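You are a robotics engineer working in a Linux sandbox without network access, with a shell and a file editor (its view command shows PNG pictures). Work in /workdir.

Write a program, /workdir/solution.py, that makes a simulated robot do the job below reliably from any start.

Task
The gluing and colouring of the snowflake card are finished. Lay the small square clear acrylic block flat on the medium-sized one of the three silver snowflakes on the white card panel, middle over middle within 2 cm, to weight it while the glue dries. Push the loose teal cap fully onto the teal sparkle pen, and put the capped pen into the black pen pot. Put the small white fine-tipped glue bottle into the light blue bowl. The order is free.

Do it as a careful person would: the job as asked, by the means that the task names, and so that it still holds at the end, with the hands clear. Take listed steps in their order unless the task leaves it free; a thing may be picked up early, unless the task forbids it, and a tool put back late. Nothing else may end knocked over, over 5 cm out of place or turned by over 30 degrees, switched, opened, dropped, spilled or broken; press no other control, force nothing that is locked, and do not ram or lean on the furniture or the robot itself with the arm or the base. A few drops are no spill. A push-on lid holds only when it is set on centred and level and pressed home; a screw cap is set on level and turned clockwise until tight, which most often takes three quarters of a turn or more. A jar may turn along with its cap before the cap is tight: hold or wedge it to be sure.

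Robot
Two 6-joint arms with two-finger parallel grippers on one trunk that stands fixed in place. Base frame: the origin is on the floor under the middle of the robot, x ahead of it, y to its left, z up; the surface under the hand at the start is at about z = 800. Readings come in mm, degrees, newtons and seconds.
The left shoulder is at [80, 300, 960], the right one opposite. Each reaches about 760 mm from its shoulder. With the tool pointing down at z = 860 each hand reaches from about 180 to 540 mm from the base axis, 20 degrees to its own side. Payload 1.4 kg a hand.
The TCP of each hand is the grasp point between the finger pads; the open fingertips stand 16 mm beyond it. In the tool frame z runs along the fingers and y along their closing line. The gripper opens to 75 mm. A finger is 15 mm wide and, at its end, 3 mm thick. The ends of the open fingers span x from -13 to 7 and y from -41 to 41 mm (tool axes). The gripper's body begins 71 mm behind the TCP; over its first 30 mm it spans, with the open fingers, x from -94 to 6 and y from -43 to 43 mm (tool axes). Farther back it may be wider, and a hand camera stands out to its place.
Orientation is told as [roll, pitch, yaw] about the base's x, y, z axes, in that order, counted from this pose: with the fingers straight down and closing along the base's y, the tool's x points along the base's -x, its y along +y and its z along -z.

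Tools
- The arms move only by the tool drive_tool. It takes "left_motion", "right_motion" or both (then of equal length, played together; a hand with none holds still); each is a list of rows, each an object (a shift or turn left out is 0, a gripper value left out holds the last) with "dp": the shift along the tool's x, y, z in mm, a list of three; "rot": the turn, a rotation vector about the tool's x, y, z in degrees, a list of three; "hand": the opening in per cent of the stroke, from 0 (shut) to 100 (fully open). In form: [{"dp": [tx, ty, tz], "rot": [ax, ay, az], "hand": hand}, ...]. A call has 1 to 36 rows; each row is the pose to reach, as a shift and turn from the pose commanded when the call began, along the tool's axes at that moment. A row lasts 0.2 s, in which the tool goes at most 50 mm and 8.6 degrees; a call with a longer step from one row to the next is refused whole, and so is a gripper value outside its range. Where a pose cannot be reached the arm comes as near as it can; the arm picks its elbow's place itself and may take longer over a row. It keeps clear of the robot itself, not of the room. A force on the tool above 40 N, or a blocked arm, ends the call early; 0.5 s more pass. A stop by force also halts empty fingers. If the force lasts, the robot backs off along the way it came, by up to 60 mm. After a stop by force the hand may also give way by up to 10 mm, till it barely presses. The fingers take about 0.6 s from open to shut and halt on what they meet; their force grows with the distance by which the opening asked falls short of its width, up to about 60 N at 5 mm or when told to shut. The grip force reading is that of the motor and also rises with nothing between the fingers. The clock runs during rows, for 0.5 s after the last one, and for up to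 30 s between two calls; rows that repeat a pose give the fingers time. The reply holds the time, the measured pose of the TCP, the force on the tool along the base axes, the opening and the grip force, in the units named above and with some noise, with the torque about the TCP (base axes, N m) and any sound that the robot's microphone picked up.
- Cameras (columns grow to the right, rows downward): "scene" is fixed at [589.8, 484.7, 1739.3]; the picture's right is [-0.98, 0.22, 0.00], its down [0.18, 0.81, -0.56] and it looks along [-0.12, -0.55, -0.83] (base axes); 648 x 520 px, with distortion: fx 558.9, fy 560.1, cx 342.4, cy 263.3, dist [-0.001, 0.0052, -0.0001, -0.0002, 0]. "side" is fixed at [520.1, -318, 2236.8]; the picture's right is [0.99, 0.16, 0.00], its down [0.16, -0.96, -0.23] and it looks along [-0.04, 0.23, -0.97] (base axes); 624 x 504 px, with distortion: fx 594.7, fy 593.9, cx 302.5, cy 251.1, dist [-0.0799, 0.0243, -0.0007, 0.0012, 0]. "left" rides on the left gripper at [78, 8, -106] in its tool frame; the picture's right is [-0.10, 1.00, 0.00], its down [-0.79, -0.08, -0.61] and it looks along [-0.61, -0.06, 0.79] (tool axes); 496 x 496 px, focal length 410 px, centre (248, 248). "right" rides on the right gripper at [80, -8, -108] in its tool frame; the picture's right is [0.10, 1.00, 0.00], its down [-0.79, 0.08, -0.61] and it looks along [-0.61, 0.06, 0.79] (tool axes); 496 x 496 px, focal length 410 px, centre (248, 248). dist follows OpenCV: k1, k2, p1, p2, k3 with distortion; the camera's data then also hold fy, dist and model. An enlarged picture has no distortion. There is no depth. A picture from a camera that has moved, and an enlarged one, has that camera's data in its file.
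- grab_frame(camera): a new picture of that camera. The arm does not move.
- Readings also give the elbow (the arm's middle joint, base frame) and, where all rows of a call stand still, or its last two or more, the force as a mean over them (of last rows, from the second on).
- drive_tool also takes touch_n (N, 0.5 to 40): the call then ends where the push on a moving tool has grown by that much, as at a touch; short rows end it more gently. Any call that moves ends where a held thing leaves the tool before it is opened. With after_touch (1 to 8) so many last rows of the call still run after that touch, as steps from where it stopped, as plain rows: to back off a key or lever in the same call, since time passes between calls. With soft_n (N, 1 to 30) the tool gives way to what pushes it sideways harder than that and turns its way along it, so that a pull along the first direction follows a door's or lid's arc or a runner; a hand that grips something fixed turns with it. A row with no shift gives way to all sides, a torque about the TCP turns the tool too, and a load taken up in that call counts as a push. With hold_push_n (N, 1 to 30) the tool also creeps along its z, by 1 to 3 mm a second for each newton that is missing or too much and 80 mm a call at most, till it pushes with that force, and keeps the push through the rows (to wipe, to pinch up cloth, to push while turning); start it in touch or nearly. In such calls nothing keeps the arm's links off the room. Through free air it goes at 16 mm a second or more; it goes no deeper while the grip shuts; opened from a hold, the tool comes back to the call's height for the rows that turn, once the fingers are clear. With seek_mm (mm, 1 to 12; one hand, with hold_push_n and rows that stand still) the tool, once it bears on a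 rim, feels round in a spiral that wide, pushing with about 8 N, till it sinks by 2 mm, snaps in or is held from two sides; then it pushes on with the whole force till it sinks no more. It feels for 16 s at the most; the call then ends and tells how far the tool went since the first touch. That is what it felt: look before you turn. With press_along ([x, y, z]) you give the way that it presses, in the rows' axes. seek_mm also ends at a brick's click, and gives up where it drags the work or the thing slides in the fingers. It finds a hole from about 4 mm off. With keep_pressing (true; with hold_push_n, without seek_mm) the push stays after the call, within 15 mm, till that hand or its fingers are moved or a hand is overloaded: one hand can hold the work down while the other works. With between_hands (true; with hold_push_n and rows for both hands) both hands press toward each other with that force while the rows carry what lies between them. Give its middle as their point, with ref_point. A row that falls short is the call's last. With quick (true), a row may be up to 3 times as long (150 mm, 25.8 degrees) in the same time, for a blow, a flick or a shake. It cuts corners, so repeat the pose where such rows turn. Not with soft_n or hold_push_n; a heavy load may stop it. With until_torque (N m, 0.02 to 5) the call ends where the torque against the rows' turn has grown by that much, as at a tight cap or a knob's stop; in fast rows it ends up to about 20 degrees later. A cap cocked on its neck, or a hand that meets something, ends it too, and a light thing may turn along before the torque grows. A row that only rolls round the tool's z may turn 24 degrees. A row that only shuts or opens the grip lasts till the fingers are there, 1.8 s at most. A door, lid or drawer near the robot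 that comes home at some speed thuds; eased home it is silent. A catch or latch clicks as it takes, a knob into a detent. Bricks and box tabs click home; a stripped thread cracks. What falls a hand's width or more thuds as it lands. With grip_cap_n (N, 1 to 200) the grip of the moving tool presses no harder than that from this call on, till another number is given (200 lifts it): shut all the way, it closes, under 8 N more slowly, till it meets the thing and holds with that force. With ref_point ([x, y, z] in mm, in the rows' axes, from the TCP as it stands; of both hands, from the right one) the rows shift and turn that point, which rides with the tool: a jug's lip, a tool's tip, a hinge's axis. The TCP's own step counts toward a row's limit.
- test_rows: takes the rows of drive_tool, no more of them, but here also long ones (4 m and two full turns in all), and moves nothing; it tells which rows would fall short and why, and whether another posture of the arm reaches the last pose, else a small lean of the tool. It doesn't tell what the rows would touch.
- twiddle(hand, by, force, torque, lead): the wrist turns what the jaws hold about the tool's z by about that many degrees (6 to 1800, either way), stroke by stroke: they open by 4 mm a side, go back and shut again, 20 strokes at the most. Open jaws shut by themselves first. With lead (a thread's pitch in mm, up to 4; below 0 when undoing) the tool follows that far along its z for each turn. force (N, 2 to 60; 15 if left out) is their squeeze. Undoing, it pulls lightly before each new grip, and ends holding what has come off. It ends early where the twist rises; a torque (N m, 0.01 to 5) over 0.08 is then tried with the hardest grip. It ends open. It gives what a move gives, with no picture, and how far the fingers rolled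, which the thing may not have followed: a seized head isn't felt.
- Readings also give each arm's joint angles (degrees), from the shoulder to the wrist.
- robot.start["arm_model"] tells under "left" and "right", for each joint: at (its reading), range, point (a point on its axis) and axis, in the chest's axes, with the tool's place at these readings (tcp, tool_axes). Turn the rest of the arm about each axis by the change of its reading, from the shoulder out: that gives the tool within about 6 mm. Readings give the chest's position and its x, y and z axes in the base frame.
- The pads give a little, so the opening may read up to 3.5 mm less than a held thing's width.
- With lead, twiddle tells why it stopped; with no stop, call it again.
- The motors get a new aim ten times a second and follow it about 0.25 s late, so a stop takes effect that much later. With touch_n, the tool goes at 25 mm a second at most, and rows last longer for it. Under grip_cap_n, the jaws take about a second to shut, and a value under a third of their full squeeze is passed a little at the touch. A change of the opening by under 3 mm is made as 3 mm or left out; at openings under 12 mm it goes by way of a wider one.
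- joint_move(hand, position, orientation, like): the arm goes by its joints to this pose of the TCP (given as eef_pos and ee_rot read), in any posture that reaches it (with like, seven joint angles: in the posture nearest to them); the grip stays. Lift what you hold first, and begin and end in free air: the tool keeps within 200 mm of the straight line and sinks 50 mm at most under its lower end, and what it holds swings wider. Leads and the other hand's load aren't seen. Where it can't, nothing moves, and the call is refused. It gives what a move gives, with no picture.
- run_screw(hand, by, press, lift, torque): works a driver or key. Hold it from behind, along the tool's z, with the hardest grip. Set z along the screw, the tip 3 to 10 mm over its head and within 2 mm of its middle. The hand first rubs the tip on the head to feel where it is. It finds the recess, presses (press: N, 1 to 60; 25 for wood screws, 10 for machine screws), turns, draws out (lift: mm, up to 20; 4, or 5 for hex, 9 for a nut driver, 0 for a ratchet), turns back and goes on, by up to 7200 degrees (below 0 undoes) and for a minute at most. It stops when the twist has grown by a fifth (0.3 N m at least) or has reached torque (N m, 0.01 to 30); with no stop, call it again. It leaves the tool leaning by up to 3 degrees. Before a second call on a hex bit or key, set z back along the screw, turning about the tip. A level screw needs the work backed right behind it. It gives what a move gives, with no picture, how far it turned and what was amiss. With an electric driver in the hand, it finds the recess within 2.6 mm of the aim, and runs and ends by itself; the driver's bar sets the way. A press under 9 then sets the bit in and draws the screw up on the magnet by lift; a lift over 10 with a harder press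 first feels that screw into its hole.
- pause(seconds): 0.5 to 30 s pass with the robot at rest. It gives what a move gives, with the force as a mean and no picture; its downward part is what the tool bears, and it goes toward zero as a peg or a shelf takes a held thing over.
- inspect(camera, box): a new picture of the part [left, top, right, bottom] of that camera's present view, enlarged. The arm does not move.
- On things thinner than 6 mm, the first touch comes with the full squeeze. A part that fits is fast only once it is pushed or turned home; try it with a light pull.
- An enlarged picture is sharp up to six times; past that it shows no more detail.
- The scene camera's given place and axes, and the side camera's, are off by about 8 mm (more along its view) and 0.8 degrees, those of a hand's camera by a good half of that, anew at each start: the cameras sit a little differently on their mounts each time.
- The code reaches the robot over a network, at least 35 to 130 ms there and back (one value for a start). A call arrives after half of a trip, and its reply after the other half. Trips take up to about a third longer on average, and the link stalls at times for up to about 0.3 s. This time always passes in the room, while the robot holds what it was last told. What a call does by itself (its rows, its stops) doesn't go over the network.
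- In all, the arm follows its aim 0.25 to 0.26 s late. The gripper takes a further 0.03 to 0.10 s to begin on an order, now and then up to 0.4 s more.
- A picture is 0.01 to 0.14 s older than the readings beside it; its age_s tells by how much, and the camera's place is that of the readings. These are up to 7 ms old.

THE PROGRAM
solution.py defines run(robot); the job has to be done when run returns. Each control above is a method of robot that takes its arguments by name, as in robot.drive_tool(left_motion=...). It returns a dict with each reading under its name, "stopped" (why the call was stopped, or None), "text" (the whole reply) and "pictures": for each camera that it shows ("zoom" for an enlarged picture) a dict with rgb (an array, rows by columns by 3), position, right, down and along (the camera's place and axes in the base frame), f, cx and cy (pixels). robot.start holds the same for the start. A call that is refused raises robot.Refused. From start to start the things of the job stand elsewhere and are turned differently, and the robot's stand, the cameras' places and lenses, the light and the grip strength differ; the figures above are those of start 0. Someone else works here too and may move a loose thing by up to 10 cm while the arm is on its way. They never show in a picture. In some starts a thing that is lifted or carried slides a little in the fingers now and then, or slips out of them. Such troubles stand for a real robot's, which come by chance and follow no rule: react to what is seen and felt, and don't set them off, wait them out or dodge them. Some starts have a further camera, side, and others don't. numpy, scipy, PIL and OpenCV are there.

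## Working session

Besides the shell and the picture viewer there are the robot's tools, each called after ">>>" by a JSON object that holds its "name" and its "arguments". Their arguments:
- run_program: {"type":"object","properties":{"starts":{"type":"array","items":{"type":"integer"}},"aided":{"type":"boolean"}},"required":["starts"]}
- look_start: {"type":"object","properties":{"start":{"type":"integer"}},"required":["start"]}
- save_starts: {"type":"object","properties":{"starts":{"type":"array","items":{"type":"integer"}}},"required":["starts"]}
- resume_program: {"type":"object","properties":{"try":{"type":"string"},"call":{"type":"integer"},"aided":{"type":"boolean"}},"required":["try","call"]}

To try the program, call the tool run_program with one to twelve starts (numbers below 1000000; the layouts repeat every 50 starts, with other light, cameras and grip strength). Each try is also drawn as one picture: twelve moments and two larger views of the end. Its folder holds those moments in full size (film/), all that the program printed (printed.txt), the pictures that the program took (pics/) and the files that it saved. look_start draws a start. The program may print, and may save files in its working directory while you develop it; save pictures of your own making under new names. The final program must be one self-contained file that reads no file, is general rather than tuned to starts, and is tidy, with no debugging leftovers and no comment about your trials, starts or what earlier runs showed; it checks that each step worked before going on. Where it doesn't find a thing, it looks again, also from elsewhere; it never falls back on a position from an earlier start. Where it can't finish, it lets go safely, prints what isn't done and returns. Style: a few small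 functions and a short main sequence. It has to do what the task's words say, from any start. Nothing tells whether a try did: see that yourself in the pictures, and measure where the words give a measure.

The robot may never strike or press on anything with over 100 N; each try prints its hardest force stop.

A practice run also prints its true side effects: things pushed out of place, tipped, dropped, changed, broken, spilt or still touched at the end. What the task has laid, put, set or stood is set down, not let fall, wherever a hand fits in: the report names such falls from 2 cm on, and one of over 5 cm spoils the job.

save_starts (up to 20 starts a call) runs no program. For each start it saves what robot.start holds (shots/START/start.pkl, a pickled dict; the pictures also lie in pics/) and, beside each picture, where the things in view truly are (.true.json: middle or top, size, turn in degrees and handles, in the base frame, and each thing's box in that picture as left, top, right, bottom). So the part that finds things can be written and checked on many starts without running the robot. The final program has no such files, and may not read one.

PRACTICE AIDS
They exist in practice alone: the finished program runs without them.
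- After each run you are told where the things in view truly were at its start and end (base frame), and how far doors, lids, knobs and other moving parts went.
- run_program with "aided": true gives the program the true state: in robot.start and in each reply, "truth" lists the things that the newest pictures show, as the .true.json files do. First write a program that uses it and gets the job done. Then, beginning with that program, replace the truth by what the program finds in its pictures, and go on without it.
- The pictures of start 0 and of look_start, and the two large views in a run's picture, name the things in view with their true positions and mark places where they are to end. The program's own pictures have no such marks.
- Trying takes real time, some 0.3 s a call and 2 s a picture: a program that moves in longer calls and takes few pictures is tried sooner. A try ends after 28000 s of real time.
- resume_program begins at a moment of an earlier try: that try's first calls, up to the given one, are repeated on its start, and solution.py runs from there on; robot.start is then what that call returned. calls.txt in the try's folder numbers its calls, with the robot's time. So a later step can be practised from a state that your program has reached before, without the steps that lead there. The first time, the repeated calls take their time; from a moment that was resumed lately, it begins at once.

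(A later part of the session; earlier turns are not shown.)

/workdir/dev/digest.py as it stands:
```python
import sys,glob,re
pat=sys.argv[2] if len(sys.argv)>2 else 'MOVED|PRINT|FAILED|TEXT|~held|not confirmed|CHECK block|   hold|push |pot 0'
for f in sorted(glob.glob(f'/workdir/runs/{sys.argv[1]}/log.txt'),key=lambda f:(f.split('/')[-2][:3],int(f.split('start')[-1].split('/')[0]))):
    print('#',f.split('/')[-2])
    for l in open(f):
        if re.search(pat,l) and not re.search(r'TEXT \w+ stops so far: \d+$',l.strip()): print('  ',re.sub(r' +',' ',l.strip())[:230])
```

>>> {"name": "run_program", "arguments": {"starts": [50,86,79,115,126,124,136,33], "aided": true}}

```text
start 50: the program ran to its end; ended at 574 s after 425 calls; force stops 0; side effects: none; picture: runs/063_start50/film.png
truly, at the start (base frame, mm): small acrylic block middle [452.0, -39.0, 805.0], turned -28.0 degrees; medium silver snowflake middle [727.0, 3.0, 804.0], turned -88.0 degrees; teal sparkle pen middle [495.0, 99.0, 806.0], turned -90.0 degrees; pen pot middle [446.0, 280.0, 849.0], turned 5.0 degrees; fine-tip glue bottle middle [575.0, -120.0, 812.0], turned -90.0 degrees; blue sorting bowl middle [487.0, -332.0, 821.0], turned 37.0 degrees; pen middle [430.0, 304.0, 875.0], turned -59.0 degrees; marker pen middle [429.0, 281.0, 871.0], turned 112.0 degrees; pencil middle [433.0, 251.0, 889.0], turned 67.0 degrees; pencil middle [459.0, 309.0, 889.0], turned -114.0 degrees; pen middle [463.0, 257.0, 875.0], turned 125.0 degrees; pen middle [474.0, 282.0, 875.0], turned -173.0 degrees; silver sparkle pen middle [664.0, -368.0, 806.0], turned 95.0 degrees; glue nozzle middle [615.0, -120.0, 812.0], turned -90.0 degrees; silver pen cap middle [669.0,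 -424.0, 806.0], turned 95.0 degrees; teal pen cap middle [560.0, 130.0, 820.0], turned -90.0 degrees
truly, at the end (base frame, mm): small acrylic block middle [470.0, -34.0, 805.0], turned 10.0 degrees; medium silver snowflake middle [727.0, 3.0, 804.0], turned -88.0 degrees; teal sparkle pen middle [495.0, 99.0, 806.0], turned -90.0 degrees; pen pot middle [446.0, 280.0, 849.0], turned 5.0 degrees; fine-tip glue bottle middle [575.0, -120.0, 812.0], turned -90.0 degrees; blue sorting bowl middle [487.0, -332.0, 821.0], turned 37.0 degrees; pen middle [430.0, 304.0, 875.0], turned -59.0 degrees; pencil middle [433.0, 251.0, 889.0], turned 67.0 degrees; pencil middle [459.0, 309.0, 889.0], turned -114.0 degrees; marker pen middle [429.0, 281.0, 871.0], turned 112.0 degrees; pen middle [463.0, 257.0, 875.0], turned 125.0 degrees; pen middle [474.0, 282.0, 875.0], turned -173.0 degrees; teal pen cap middle [560.0, 130.0, 820.0], turned -90.0 degrees

start 86: the program ran to its end; ended at 593 s after 402 calls; force stops 0; side effects: none; picture: runs/063_start86/film.png
truly, at the start (base frame, mm): small acrylic block middle [511.0, -67.0, 805.0], turned -3.0 degrees; medium silver snowflake middle [727.0, 3.0, 804.0], turned -88.0 degrees; teal sparkle pen middle [495.0, 99.0, 806.0], turned -90.0 degrees; pen pot middle [459.0, 303.0, 849.0], turned 176.0 degrees; fine-tip glue bottle middle [575.0, -120.0, 812.0], turned -90.0 degrees; blue sorting bowl middle [413.0, -255.0, 821.0], turned 165.0 degrees; pen middle [431.0, 306.0, 875.0], turned -2.0 degrees; pencil middle [441.0, 276.0, 889.0], turned 57.0 degrees; pen middle [445.0, 328.0, 875.0], turned -64.0 degrees; pen middle [471.0, 277.0, 875.0], turned 112.0 degrees; marker pen middle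 [475.0, 300.0, 871.0], turned -77.0 degrees; pencil middle [476.0, 330.0, 889.0], turned -122.0 degrees; silver sparkle pen middle [664.0, -368.0, 806.0], turned 95.0 degrees; glue nozzle middle [615.0, -120.0, 812.0], turned -90.0 degrees; silver pen cap middle [669.0, -424.0, 806.0], turned 95.0 degrees; teal pen cap middle [560.0, 130.0, 820.0], turned -90.0 degrees
truly, at the end (base frame, mm): small acrylic block middle [474.0, -35.0, 805.0], turned 5.0 degrees; medium silver snowflake middle [726.0, 2.0, 804.0], turned -88.0 degrees; teal sparkle pen middle [495.0, 99.0, 806.0], turned -90.0 degrees; pen pot middle [459.0, 303.0, 849.0], turned 176.0 degrees; fine-tip glue bottle middle [575.0, -120.0, 812.0], turned -90.0 degrees; blue sorting bowl middle [413.0, -255.0, 821.0], turned 165.0 degrees; pen middle [431.0, 306.0, 875.0], turned -2.0 degrees; pencil middle [441.0, 276.0, 889.0], turned 57.0 degrees; pen middle [445.0, 328.0, 875.0], turned -64.0 degrees; pencil middle [476.0, 330.0, 889.0], turned -122.0 degrees; pen middle [471.0, 277.0, 875.0], turned 112.0 degrees; marker pen middle [475.0, 300.0, 871.0], turned -77.0 degrees; teal pen cap middle [560.0, 130.0, 820.0], turned -90.0 degrees

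start 79: the program ran to its end; ended at 639 s after 408 calls; force stops 0; side effects: none; picture: runs/063_start79/film.png
truly, at the start (base frame, mm): small acrylic block middle [521.0, -43.0, 805.0], turned -5.0 degrees; medium silver snowflake middle [727.0, 3.0, 804.0], turned -88.0 degrees; teal sparkle pen middle [495.0, 99.0, 806.0], turned -90.0 degrees; pen pot middle [446.0, 286.0, 849.0], turned 162.0 degrees; fine-tip glue bottle middle [575.0, -120.0, 812.0], turned -90.0 degrees; blue sorting bowl middle [443.0, -253.0, 821.0], turned -157.0 degrees; pen middle [420.0, 296.0, 875.0], turned -16.0 degrees; pencil middle [422.0, 265.0, 889.0], turned 43.0 degrees; pen middle [439.0, 314.0, 875.0], turned -78.0 degrees; pen middle [451.0, 258.0, 875.0], turned 98.0 degrees; marker pen middle [461.0, 279.0, 871.0], turned -92.0 degrees; pencil middle [470.0, 308.0, 889.0], turned -136.0 degrees; silver sparkle pen middle [664.0, -368.0, 806.0], turned 95.0 degrees; glue nozzle middle [615.0, -120.0, 812.0], turned -90.0 degrees; silver pen cap middle [669.0, -424.0, 806.0], turned 95.0 degrees; teal pen cap middle [560.0, 130.0, 820.0], turned -90.0 degrees
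truly, at the end (base frame, mm): small acrylic block middle [475.0, -35.0, 805.0], turned 10.0 degrees; medium silver snowflake middle [727.0, 3.0, 804.0], turned -88.0 degrees; teal sparkle pen middle [495.0, 99.0, 806.0], turned -90.0 degrees; pen pot middle [446.0, 286.0, 849.0], turned 162.0 degrees; fine-tip glue bottle middle [575.0, -120.0, 812.0], turned -90.0 degrees; blue sorting bowl middle [443.0, -253.0, 821.0], turned -157.0 degrees; pencil middle [422.0, 265.0, 889.0], turned 43.0 degrees; pen middle [420.0, 296.0, 875.0], turned -16.0 degrees; pen middle [439.0, 314.0, 875.0], turned -78.0 degrees; pencil middle [470.0, 308.0, 889.0], turned -136.0 degrees; pen middle [451.0, 258.0, 875.0], turned 98.0 degrees; marker pen middle [461.0, 279.0, 871.0], turned -92.0 degrees; teal pen cap middle [560.0, 130.0, 820.0], turned -90.0 degrees

start 115: the program ran to its end; ended at 578 s after 441 calls; force stops 0; side effects: none; picture: runs/063_start115/film.png
truly, at the start (base frame, mm): small acrylic block middle [532.0, -19.0, 805.0], turned 152.0 degrees; medium silver snowflake middle [727.0, 3.0, 804.0], turned -88.0 degrees; teal sparkle pen middle [495.0, 99.0, 806.0], turned -90.0 degrees; pen pot middle [491.0, 377.0, 849.0], turned 125.0 degrees; fine-tip glue bottle middle [575.0, -120.0, 812.0], turned -90.0 degrees; blue sorting bowl middle [440.0, -333.0, 821.0], turned 72.0 degrees; pencil middle [459.0, 374.0, 889.0], turned 6.0 degrees; pen middle [479.0, 352.0, 875.0], turned 61.0 degrees; pen middle [475.0, 400.0, 875.0], turned -53.0 degrees; marker pen middle [499.0, 362.0, 871.0], turned -128.0 degrees; pen middle [502.0, 404.0, 875.0], turned -115.0 degrees; pencil middle [523.0, 381.0, 889.0], turned -173.0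 degrees; silver sparkle pen middle [664.0, -368.0, 806.0], turned 95.0 degrees; glue nozzle middle [615.0, -120.0, 812.0], turned -90.0 degrees; silver pen cap middle [669.0, -424.0, 806.0], turned 95.0 degrees; teal pen cap middle [560.0, 130.0, 820.0], turned -90.0 degrees
truly, at the end (base frame, mm):

start 126: the program ran to its end; ended at 670 s after 407 calls; force stops 0; side effects: none; picture: runs/063_start126/film.png
truly, at the start (base frame, mm): small acrylic block middle [553.0, -57.0, 805.0], turned 41.0 degrees; medium silver snowflake middle [727.0, 3.0, 804.0], turned -88.0 degrees; teal sparkle pen middle [495.0, 99.0, 806.0], turned -90.0 degrees; pen pot middle [450.0, 349.0, 849.0], turned -19.0 degrees; fine-tip glue bottle middle [575.0, -120.0, 812.0], turned -90.0 degrees; blue sorting bowl middle [409.0, -240.0, 821.0], turned 96.0 degrees; pencil middle [426.0, 328.0, 889.0], turned 43.0 degrees; marker pen middle [435.0, 357.0, 871.0], turned 87.0 degrees; pen middle [456.0, 321.0, 875.0], turned 101.0 degrees; pen middle [446.0, 377.0, 875.0], turned -83.0 degrees; pen middle [476.0, 339.0, 875.0], turned 163.0 degrees; pencil middle [474.0, 370.0, 889.0], turned -138.0 degrees; silver sparkle pen middle [664.0, -368.0, 806.0], turned 95.0 degrees; glue nozzle middle [615.0, -120.0, 812.0], turned -90.0 degrees; silver pen cap middle [669.0, -424.0, 806.0], turned 95.0 degrees; teal pen cap middle [560.0, 130.0, 820.0], turned -90.0 degrees
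truly, at the end (base frame, mm): small acrylic block middle [467.0, -36.0, 805.0], turned 100.0 degrees; medium silver snowflake middle [728.0, 5.0, 804.0], turned -86.0 degrees; teal sparkle pen middle [495.0, 99.0, 806.0], turned -90.0 degrees; pen pot middle [450.0, 349.0, 849.0], turned -19.0 degrees; fine-tip glue bottle middle [575.0, -120.0, 812.0], turned -90.0 degrees; blue sorting bowl middle [409.0, -240.0, 821.0], turned 96.0 degrees; pencil middle [426.0, 328.0, 889.0], turned 43.0 degrees; pen middle [446.0, 377.0, 875.0], turned -83.0 degrees; marker pen middle [435.0, 357.0, 871.0], turned 87.0 degrees; pencil middle [474.0, 370.0, 889.0], turned -138.0 degrees; pen middle [456.0, 321.0, 875.0], turned 101.0 degrees; pen middle [476.0, 339.0, 875.0], turned 163.0 degrees

start 124: the program ran to its end; ended at 634 s after 413 calls; force stops 0; side effects: none; picture: runs/063_start124/film.png
truly, at the start (base frame, mm): small acrylic block middle [506.0, -18.0, 805.0], turned -15.0 degrees; medium silver snowflake middle [727.0, 3.0, 804.0], turned -88.0 degrees; teal sparkle pen middle [495.0, 99.0, 806.0], turned -90.0 degrees; pen pot middle [434.0, 319.0, 849.0], turned 38.0 degrees; fine-tip glue bottle middle [575.0, -120.0, 812.0], turned -90.0 degrees; blue sorting bowl middle [435.0, -293.0, 821.0], turned -178.0 degrees; pen middle [408.0, 330.0, 875.0], turned -26.0 degrees; marker pen middle [420.0, 310.0, 871.0], turned 145.0 degrees; pencil middle [429.0, 351.0, 889.0], turned -81.0 degrees; pencil middle [439.0, 288.0, 889.0], turned 100.0 degrees; pen middle [457.0, 336.0, 875.0], turned -140.0 degrees; pen middle [461.0, 310.0, 875.0], turned 158.0 degrees; silver sparkle pen middle [664.0, -368.0, 806.0],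 turned 95.0 degrees; glue nozzle middle [615.0, -120.0, 812.0], turned -90.0 degrees; silver pen cap middle [669.0, -424.0, 806.0], turned 95.0 degrees; teal pen cap middle [560.0, 130.0, 820.0], turned -90.0 degrees
truly, at the end (base frame, mm): small acrylic block middle [466.0, -34.0, 805.0], turned 10.0 degrees; medium silver snowflake middle [727.0, 3.0, 804.0], turned -88.0 degrees; teal sparkle pen middle [495.0, 99.0, 806.0], turned -90.0 degrees; pen pot middle [434.0, 319.0, 849.0], turned 38.0 degrees; fine-tip glue bottle middle [575.0, -120.0, 812.0], turned -90.0 degrees; blue sorting bowl middle [435.0, -293.0, 821.0], turned -178.0 degrees; pencil middle [429.0, 351.0, 889.0], turned -81.0 degrees; pen middle [408.0, 330.0, 875.0], turned -26.0 degrees; marker pen middle [420.0, 310.0, 871.0], turned 145.0 degrees; pen middle [457.0, 336.0, 875.0], turned -140.0 degrees; pencil middle [439.0, 288.0, 889.0], turned 100.0 degrees; pen middle [461.0, 310.0, 875.0], turned 158.0 degrees

start 136: the program ran to its end; ended at 564 s after 408 calls; force stops 0; side effects: none; picture: runs/063_start136/film.png
truly, at the start (base frame, mm): small acrylic block middle [511.0, -67.0, 805.0], turned -3.0 degrees; medium silver snowflake middle [727.0, 3.0, 804.0], turned -88.0 degrees; teal sparkle pen middle [495.0, 99.0, 806.0], turned -90.0 degrees; pen pot middle [459.0, 303.0, 849.0], turned 176.0 degrees; fine-tip glue bottle middle [575.0, -120.0, 812.0], turned -90.0 degrees; blue sorting bowl middle [413.0, -255.0, 821.0], turned 165.0 degrees; pen middle [431.0, 306.0, 875.0], turned -2.0 degrees; pencil middle [441.0, 276.0, 889.0], turned 57.0 degrees; pen middle [445.0, 328.0, 875.0], turned -64.0 degrees; pen middle [471.0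, 277.0, 875.0], turned 112.0 degrees; marker pen middle [475.0, 300.0, 871.0], turned -77.0 degrees; pencil middle [476.0, 330.0, 889.0], turned -122.0 degrees; silver sparkle pen middle [664.0, -368.0, 806.0], turned 95.0 degrees; glue nozzle middle [615.0, -120.0, 812.0], turned -90.0 degrees; silver pen cap middle [669.0, -424.0, 806.0], turned 95.0 degrees; teal pen cap middle [560.0, 130.0, 820.0], turned -90.0 degrees
truly, at the end (base frame, mm): small acrylic block middle [472.0, -36.0, 805.0], turned 10.0 degrees; medium silver snowflake middle [727.0, 3.0, 804.0], turned -88.0 degrees; teal sparkle pen middle [495.0, 99.0, 806.0], turned -90.0 degrees; pen pot middle [459.0, 303.0, 849.0], turned 176.0 degrees; fine-tip glue bottle middle [575.0, -120.0, 812.0], turned -90.0 degrees; blue sorting bowl middle [413.0, -255.0, 821.0], turned 165.0 degrees; pen middle [431.0, 306.0, 875.0], turned -2.0 degrees; pencil middle [441.0, 276.0, 889.0], turned 57.0 degrees; pen middle [445.0, 328.0, 875.0], turned -64.0 degrees; pencil middle [476.0, 330.0, 889.0], turned -122.0 degrees; pen middle [471.0, 277.0, 875.0], turned 112.0 degrees; marker pen middle [475.0, 300.0, 871.0], turned -77.0 degrees; teal pen cap middle [560.0, 130.0, 820.0], turned -90.0 degrees

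start 33: the program ran to its end; ended at 563 s after 464 calls; force stops 0; side effects: none; picture: runs/063_start33/film.png
truly, at the start (base frame, mm): small acrylic block middle [584.0, -53.0, 805.0], turned -15.0 degrees; medium silver snowflake middle [727.0, 3.0, 804.0], turned -88.0 degrees; teal sparkle pen middle [495.0, 99.0, 806.0], turned -90.0 degrees; pen pot middle [520.0, 251.0, 849.0], turned 130.0 degrees; fine-tip glue bottle middle [575.0, -120.0, 812.0], turned -90.0 degrees; blue sorting bowl middle [541.0, -339.0, 821.0], turned 139.0 degrees; pencil middle [489.0, 245.0, 889.0], turned 11.0 degrees; pen middle [502.0, 273.0, 875.0], turned -48.0 degrees; pen middle [510.0, 225.0, 875.0], turned 66.0 degrees; pen middle [528.0, 278.0, 875.0], turned -110.0 degrees; marker pen middle [529.0, 237.0, 871.0], turned -123.0 degrees; pencil middle [551.0, 257.0, 889.0], turned -168.0 degrees; silver sparkle pen middle [664.0, -368.0, 806.0], turned 95.0 degrees; glue nozzle middle [615.0, -120.0, 812.0], turned -90.0 degrees; teal pen cap middle [560.0, 130.0, 820.0], turned -90.0 degrees; silver pen cap middle [669.0, -424.0, 806.0], turned 95.0 degrees
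truly, at the end (base frame, mm): small acrylic block middle [473.0, -34.0, 805.0], turned 100.0 degrees; medium silver snowflake middle [727.0, 3.0, 804.0], turned -88.0 degrees; teal sparkle pen middle [495.0, 99.0, 806.0], turned -90.0 degrees; pen pot middle [520.0, 251.0, 849.0], turned 130.0 degrees; fine-tip glue bottle middle [575.0, -120.0, 812.0], turned -90.0 degrees; blue sorting bowl middle [541.0, -339.0, 821.0], turned 139.0 degrees; pencil middle [489.0, 245.0, 889.0], turned 11.0 degrees; pen middle [502.0, 273.0, 875.0], turned -48.0 degrees; pen middle [528.0, 278.0, 875.0], turned -110.0 degrees; pen middle [510.0, 225.0, 875.0], turned 66.0 degrees; pencil middle [551.0, 257.0, 889.0], turned -168.0 degrees; marker pen middle [529.0, 237.0, 871.0], turned -123.0 degrees; teal pen cap middle [560.0, 130.0, 820.0], turned -90.0 degrees
```

```bash
cd /workdir; python3 dev/digest.py '063*' 'PRINT|CHECK slid|left the tool|grip' | grep -v "joint 4 at its end" | cut -c1-170 | head -300
```

```text
# 063_start33
   PRINT force 200
   grip left 46.8 52.0 [559.8 -47.7 817.3] [-2.9, 2.6, 1.7]
   CHECK slid False 0.48 (array([ 1.4, -1.2, -3.1]), 8)
   PRINT force 30
   grip left 0.0 9.0 [458.2 -37.7 820.7] [-0.6, 2.4, 3.9]
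   PRINT trouble the left hand misses the block
   PRINT force 200
   grip left 46.8 52.6 [418.6 -25.6 815.8] [0.6, 0.1, 1.3]
   CHECK slid False 0.62 (array([ 0.5, -1.3, -1.2]), 6)
   PRINT force 30
   grip left 46.9 30.6 [455. -36.4 817.3] [-2.0, 3.1, 1.2]
   CHECK slid False 0.53 (array([ 2.7, -0.8, -4.7]), 6)
   PRINT force 200
   grip left 46.8 51.9 [446.1 -40.1 817.6] [-2.0, 2.1, 1.7]
   CHECK slid False 0.6 (array([ 0.4, -0.6, -2.7]), 6)
   PRINT force 30
   grip left 46.9 30.9 [446.8 -38.8 818.4] [-1.2, 0.6, 1.9]
   CHECK slid False 0.59 (array([ 0.9, -1.2, -3.9]), 6)
   PRINT force 200
   grip left 46.8 51.6 [448.6 -38.6 817. ] [0.3, -1.3, 2.0]
   CHECK slid False 0.48 (array([ 0.9, -1.2, -2.2]), 8)
   PRINT force 30
   grip left 46.9 30.9 [449.9 -38.8 816.8] [-1.3, 1.7, 1.7]
   CHECK slid False 0.57 (array([ 0.9, -0.5, -3.2]), 6)
# 063_start50
   PRINT force 200
   grip left 46.6 59.9 [429.6 -27.8 816.9] [-1.8, 1.9, 1.7]
   CHECK slid False 0.58 (array([ 0.7, -2.6, -1.1]), 6)
   PRINT force 30
   grip left 47.0 28.4 [450.5 -38.1 816.7] [-0.9, 2.8, 1.8]
   CHECK slid False 0.52 (array([ 1.8, -0.7, -4.7]), 6)
   PRINT force 200
   grip left 46.6 60.1 [446.2 -38.9 817.4] [-0.6, -0.2, 1.3]
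   CHECK slid False 0.57 (array([-0.3, -1.7, -1.6]), 6)
   PRINT force 30
   grip left 47.0 28.0 [447.9 -38.7 816.5] [-1.8, 2.2, 1.7]
   CHECK slid False 0.55 (array([ 0.9, -2.8, -3.8]), 6)
   PRINT force 200
   grip left 46.6 59.8 [447.8 -40.7 816.5] [-0.5, 1.3, 0.7]
   CHECK slid False 0.57 (array([-0.6, -2.7, -1.9]), 6)
   PRINT force 30
   grip left 47.0 26.5 [447.8 -41. 816.3] [-0.7, 0.7, 1.9]
   CHECK slid False 0.57 (array([ 0.2, -1.1, -2.2]), 6)
   PRINT force 200
   grip left 46.6 60.5 [448.3 -36.6 816.6] [-1.5, 3.0, 0.9]
   TEXT left stopped in row 4 (left hand): the held thing left the tool; the commanded pose is now the measured one
   PRINT trouble left hand: stopped in row 4 (left hand): the held thing left the tool; the commanded pose is now the measured one
   PRINT force 30
   grip left 47.0 28.0 [447.8 -32.2 816.6] [-1.0, 0.7, 1.3]
   CHECK slid False 0.55 (array([ 0.5, -3. , -3.4]), 6)
# 063_start79
   PRINT force 200
   grip left 46.8 55.1 [399.7 -54.2 817.6] [-2.0, 1.6, 1.0]
   CHECK slid False 0.7 (array([ 1.3, -3.8, -3.1]), 6)
   PRINT force 30
   grip left 47.0 26.7 [444.3 -41.1 816.5] [1.6, -5.6, 2.6]
   CHECK slid False 0.58 (array([-1.4, -3.1, -0.1]), 5)
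   PRINT force 200
   grip left 46.8 55.2 [450. -40. 816.2] [-1.3, 0.2, 0.7]
   CHECK slid False 0.59 (array([-0.6, -3. , -0.4]), 5)
   PRINT force 30
   grip left 47.0 26.5 [449.1 -41.6 816.3] [1.3, -3.7, 1.3]
   CHECK slid False 0.63 (array([-1.1, -2.8, -0.9]), 6)
   PRINT force 200
   grip left 46.8 55.3 [445.5 -40.5 816.3] [-1.2, 0.6, 1.4]
   TEXT left stopped in row 4 (left hand): the held thing left the tool; the commanded pose is now the measured one
   PRINT trouble left hand: stopped in row 4 (left hand): the held thing left the tool; the commanded pose is now the measured one
   PRINT force 30
   grip left 47.0 27.0 [443.7 -38.6 816.4] [-0.8, -0.6, 2.1]
   CHECK slid False 0.58 (array([ 0.3, -3.9, -1.5]), 6)
   PRINT force 200
   grip left 46.8 55.4 [445.5 -41.1 816.4] [-0.9, 0.6, 0.9]
   CHECK slid False 0.58 (array([ 0.2, -3.2, -0.5]), 6)
   PRINT force 30
   grip left 47.0 27.0 [447.8 -41.1 816.4] [0.3, -0.5, 0.7]
   CHECK slid False 0.61 (array([-1.8, -3.8, 0.6]), 6)
# 063_start86
   PRINT force 200
   grip left 46.8 57.9 [492.4 -65.4 817.6] [-0.8, 0.1, 1.4]
   CHECK slid False 0.6 (array([ 3.3, -3. , -5.3]), 6)
   PRINT force 30
   grip left 47.0 26.4 [448.7 -37.2 817.7] [0.3, -1.8, 2.4]
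   CHECK slid False 0.62 (array([ 4.1, -3.1, -6.4]), 6)
   PRINT force 200
   grip left 46.8 58.6 [448.1 -39.5 817.6] [-2.8, 4.6, 1.9]
   CHECK slid False 0.58 (array([ 3.1, -2.8, -3.6]), 6)
   PRINT force 30
   grip left 47.0 28.7 [451.4 -39. 817.4] [-3.4, 3.1, 2.0]
   CHECK slid False 0.61 (array([ 4.3, -3.6, -5. ]), 6)
   PRINT force 200
   grip left 46.8 58.2 [449.5 -40.1 817.5] [0.9, -1.5, 2.0]
   CHECK slid False 0.6 (array([ 3.3, -3.5, -6.3]), 5)
   PRINT force 30
   grip left 47.0 26.0 [451. -39.4 817.5] [-1.3, 0.8, 2.2]
   CHECK slid False 0.57 (array([ 5.2, -3.8, -5.6]), 6)
   PRINT force 200
   grip left 46.8 58.2 [448.4 -41.7 817.8] [-1.8, 2.7, 2.5]
   CHECK slid False 0.57 (array([ 5.6, -3.5, -4.1]), 6)
   PRINT force 30
   grip left 47.0 26.5 [449.4 -40.3 817.3] [-2.1, 1.1, 2.1]
   CHECK slid True 0.28 (array([17.3, -2.5, 3.2]), 25)
# 063_start115
   PRINT force 200
   grip left 46.8 51.1 [507.6 -6.1 816.5] [-2.0, 0.3, 1.1]
   CHECK slid False 0.69 (array([-1. , -3.1, -0.5]), 6)
   PRINT force 30
   grip left 47.0 26.4 [446.8 -37. 816.7] [-2.4, 3.4, 1.0]
   CHECK slid False 0.63 (array([-1.7, -3.1, 0.8]), 6)
   PRINT force 200
   grip left 46.8 50.9 [449.4 -38.2 817.2] [-0.9, 0.4, 2.5]
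   CHECK slid False 0.55 (array([ 0.2, -1.6, -0.4]), 6)
   PRINT force 30
   grip left 46.8 30.8 [447.7 -37.8 816.3] [1.6, -0.6, 1.7]
   CHECK slid False 0.54 (array([-0.1, -3.6, -1.3]), 6)
   PRINT force 200
   grip left 46.8 50.7 [447.5 -39.1 817.4] [-0.8, -0.7, 1.9]
   TEXT left stopped in row 6 (left hand): the held thing left the tool; the commanded pose is now the measured one
   PRINT trouble left hand: stopped in row 6 (left hand): the held thing left the tool; the commanded pose is now the measured one
   PRINT force 30
   grip left 47.0 26.4 [494. -53.7 816.1] [-1.2, 0.2, 0.7]
   CHECK slid False 0.59 (array([ 1.1, -3.7, -2.1]), 174)
   PRINT force 200
   grip left 46.8 50.4 [445.1 -41.1 816.5] [0.5, -0.8, 1.8]
   TEXT left stopped in row 4 (left hand): the held thing left the tool; the commanded pose is now the measured one
   PRINT trouble left hand: stopped in row 4 (left hand): the held thing left the tool; the commanded pose is now the measured one
   PRINT force 30
   grip left 46.8 29.8 [447.2 -37.8 816.6] [-2.7, 2.3, 0.7]
   CHECK slid False 0.58 (array([ 0.7, -3.6, -2.7]), 174)
# 063_start124
   PRINT force 200
   grip right 0.0 40.8 [505.5 -31.8 816.5] [1.1, 0.4, 1.3]
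   PRINT trouble the right hand misses the block
   PRINT force 30
   grip left 46.8 26.5 [406.8 17.7 816.4] [-0.5, -0.9, 0.9]
   CHECK slid False 0.62 (array([ 2.9, -2.9, -2.3]), 8)
   PRINT force 200
   grip left 46.8 54.8 [456. -35.2 817.6] [0.3, -0.4, 1.8]
   CHECK slid False 0.53 (array([ 5. , -3.9, -8.2]), 8)
   PRINT force 30
   grip left 47.1 27.2 [443.7 -37.7 817. ] [0.7, -1.1, 1.9]
   CHECK slid False 0.6 (array([ 4.5, -3.4, -3.7]), 8)
   PRINT force 200
   grip left 46.8 55.5 [447.8 -37.5 817.1] [-0.8, -0.7, 2.5]
   CHECK slid False 0.61 (array([ 4.4, -3.1, -4.2]), 8)
   PRINT force 30
   grip left 46.8 27.6 [446.8 -39.2 817. ] [-1.3, 1.4, 0.6]
   CHECK slid False 0.61 (array([ 3.3, -3.4, -4.7]), 8)
   PRINT force 200
   grip left 46.8 54.9 [447.4 -39.2 817.3] [-0.6, 0.4, 2.3]
   CHECK slid False 0.59 (array([ 2.9, -3.4, -3.7]), 8)
   PRINT force 30
   grip left 46.8 27.9 [447.8 -37.7 817.2] [-2.7, 3.2, 0.1]
   CHECK slid False 0.59 (array([ 2.3, -3.7, -4. ]), 8)
# 063_start126
   PRINT force 200
   grip left 46.8 55.1 [537.9 -41. 818.5] [-2.7, 2.3, 2.0]
   CHECK slid False 0.56 (array([ 0.4, -3. , -1.9]), 8)
   PRINT force 30
   grip left 47.0 27.1 [451.4 -37.8 817.7] [-1.3, 0.9, 2.0]
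   CHECK slid False 0.59 (array([ 1.9, -2.2, -4.5]), 8)
   PRINT force 200
   grip left 46.8 54.3 [447.7 -40.7 818.3] [0.3, -1.3, 2.6]
   CHECK slid False 0.54 (array([ 2.4, -2.7, -3.9]), 7)
   PRINT force 30
   grip left 47.0 26.6 [448.7 -38.3 817.9] [-1.1, 0.7, 2.2]
   CHECK slid False 0.55 (array([ 2. , -2.7, -4.6]), 8)
   PRINT force 200
   grip left 46.8 55.0 [448.4 -39.3 818.4] [-0.7, 1.6, 1.8]
   CHECK slid False 0.53 (array([ 2.7, -1.9, -3.7]), 7)
   PRINT force 30
   grip left 47.0 26.8 [447.2 -38. 817.7] [-0.5, 0.4, 1.8]
   CHECK slid False 0.56 (array([ 1.1, -1.9, -4.2]), 8)
   PRINT force 200
   grip left 46.8 54.8 [449.3 -40.7 817.5] [-1.0, 0.1, 3.7]
   TEXT left stopped in row 18 (left hand): the held thing left the tool; the commanded pose is now the measured one
   PRINT trouble left hand: stopped in row 18 (left hand): the held thing left the tool; the commanded pose is now the measured one
   PRINT force 30
   grip right 47.2 26.8 [667.3 15.4 819.2] [0.8, -0.2, -0.2]
   PRINT trouble the block had to be moved first
# 063_start136
   PRINT force 200
   grip left 46.8 57.5 [490.2 -65.1 817.1] [-4.0, 2.3, 1.2]
   CHECK slid False 0.63 (array([ 2.2, -5.6, -2.5]), 6)
   PRINT force 30
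   grip left 47.2 26.6 [454.8 -39.6 816.6] [-1.1, 1.2, 1.8]
   CHECK slid False 0.6 (array([ 2.7, -3.9, -3.9]), 6)
   PRINT force 200
   grip left 46.8 58.2 [446.4 -40. 816.6] [-1.5, 0.8, 0.5]
   TEXT left stopped in row 4 (left hand): the held thing left the tool; the commanded pose is now the measured one
   PRINT trouble left hand: stopped in row 4 (left hand): the held thing left the tool; the commanded pose is now the measured one
   PRINT force 30
   grip left 47.2 26.2 [437.3 -43. 816.6] [-0.5, 1.4, 1.0]
   CHECK slid False 0.67 (array([ 0.5, -5.2, -1.6]), 6)
   PRINT force 200
   grip left 46.8 57.8 [452.2 -38.9 816.7] [-0.1, -1.2, 2.8]
   CHECK slid False 0.6 (array([ 2.3, -4.6, -3. ]), 6)
   PRINT force 30
   grip left 47.2 26.5 [450.8 -40.6 816.7] [-0.1, -1.4, 0.6]
   CHECK slid False 0.66 (array([ 1.8, -3.7, -2.6]), 6)
   PRINT force 200
   grip left 46.8 58.0 [450.2 -39.4 817.1] [-1.7, 1.8, 1.8]
   CHECK slid False 0.6 (array([ 2.9, -5.6, -2.3]), 6)
   PRINT force 30
   grip left 47.2 26.7 [451.1 -40.8 816.9] [0.3, 0.1, 1.1]
   CHECK slid False 0.59 (array([ 2.5, -5.8, -3.8]), 6)
```

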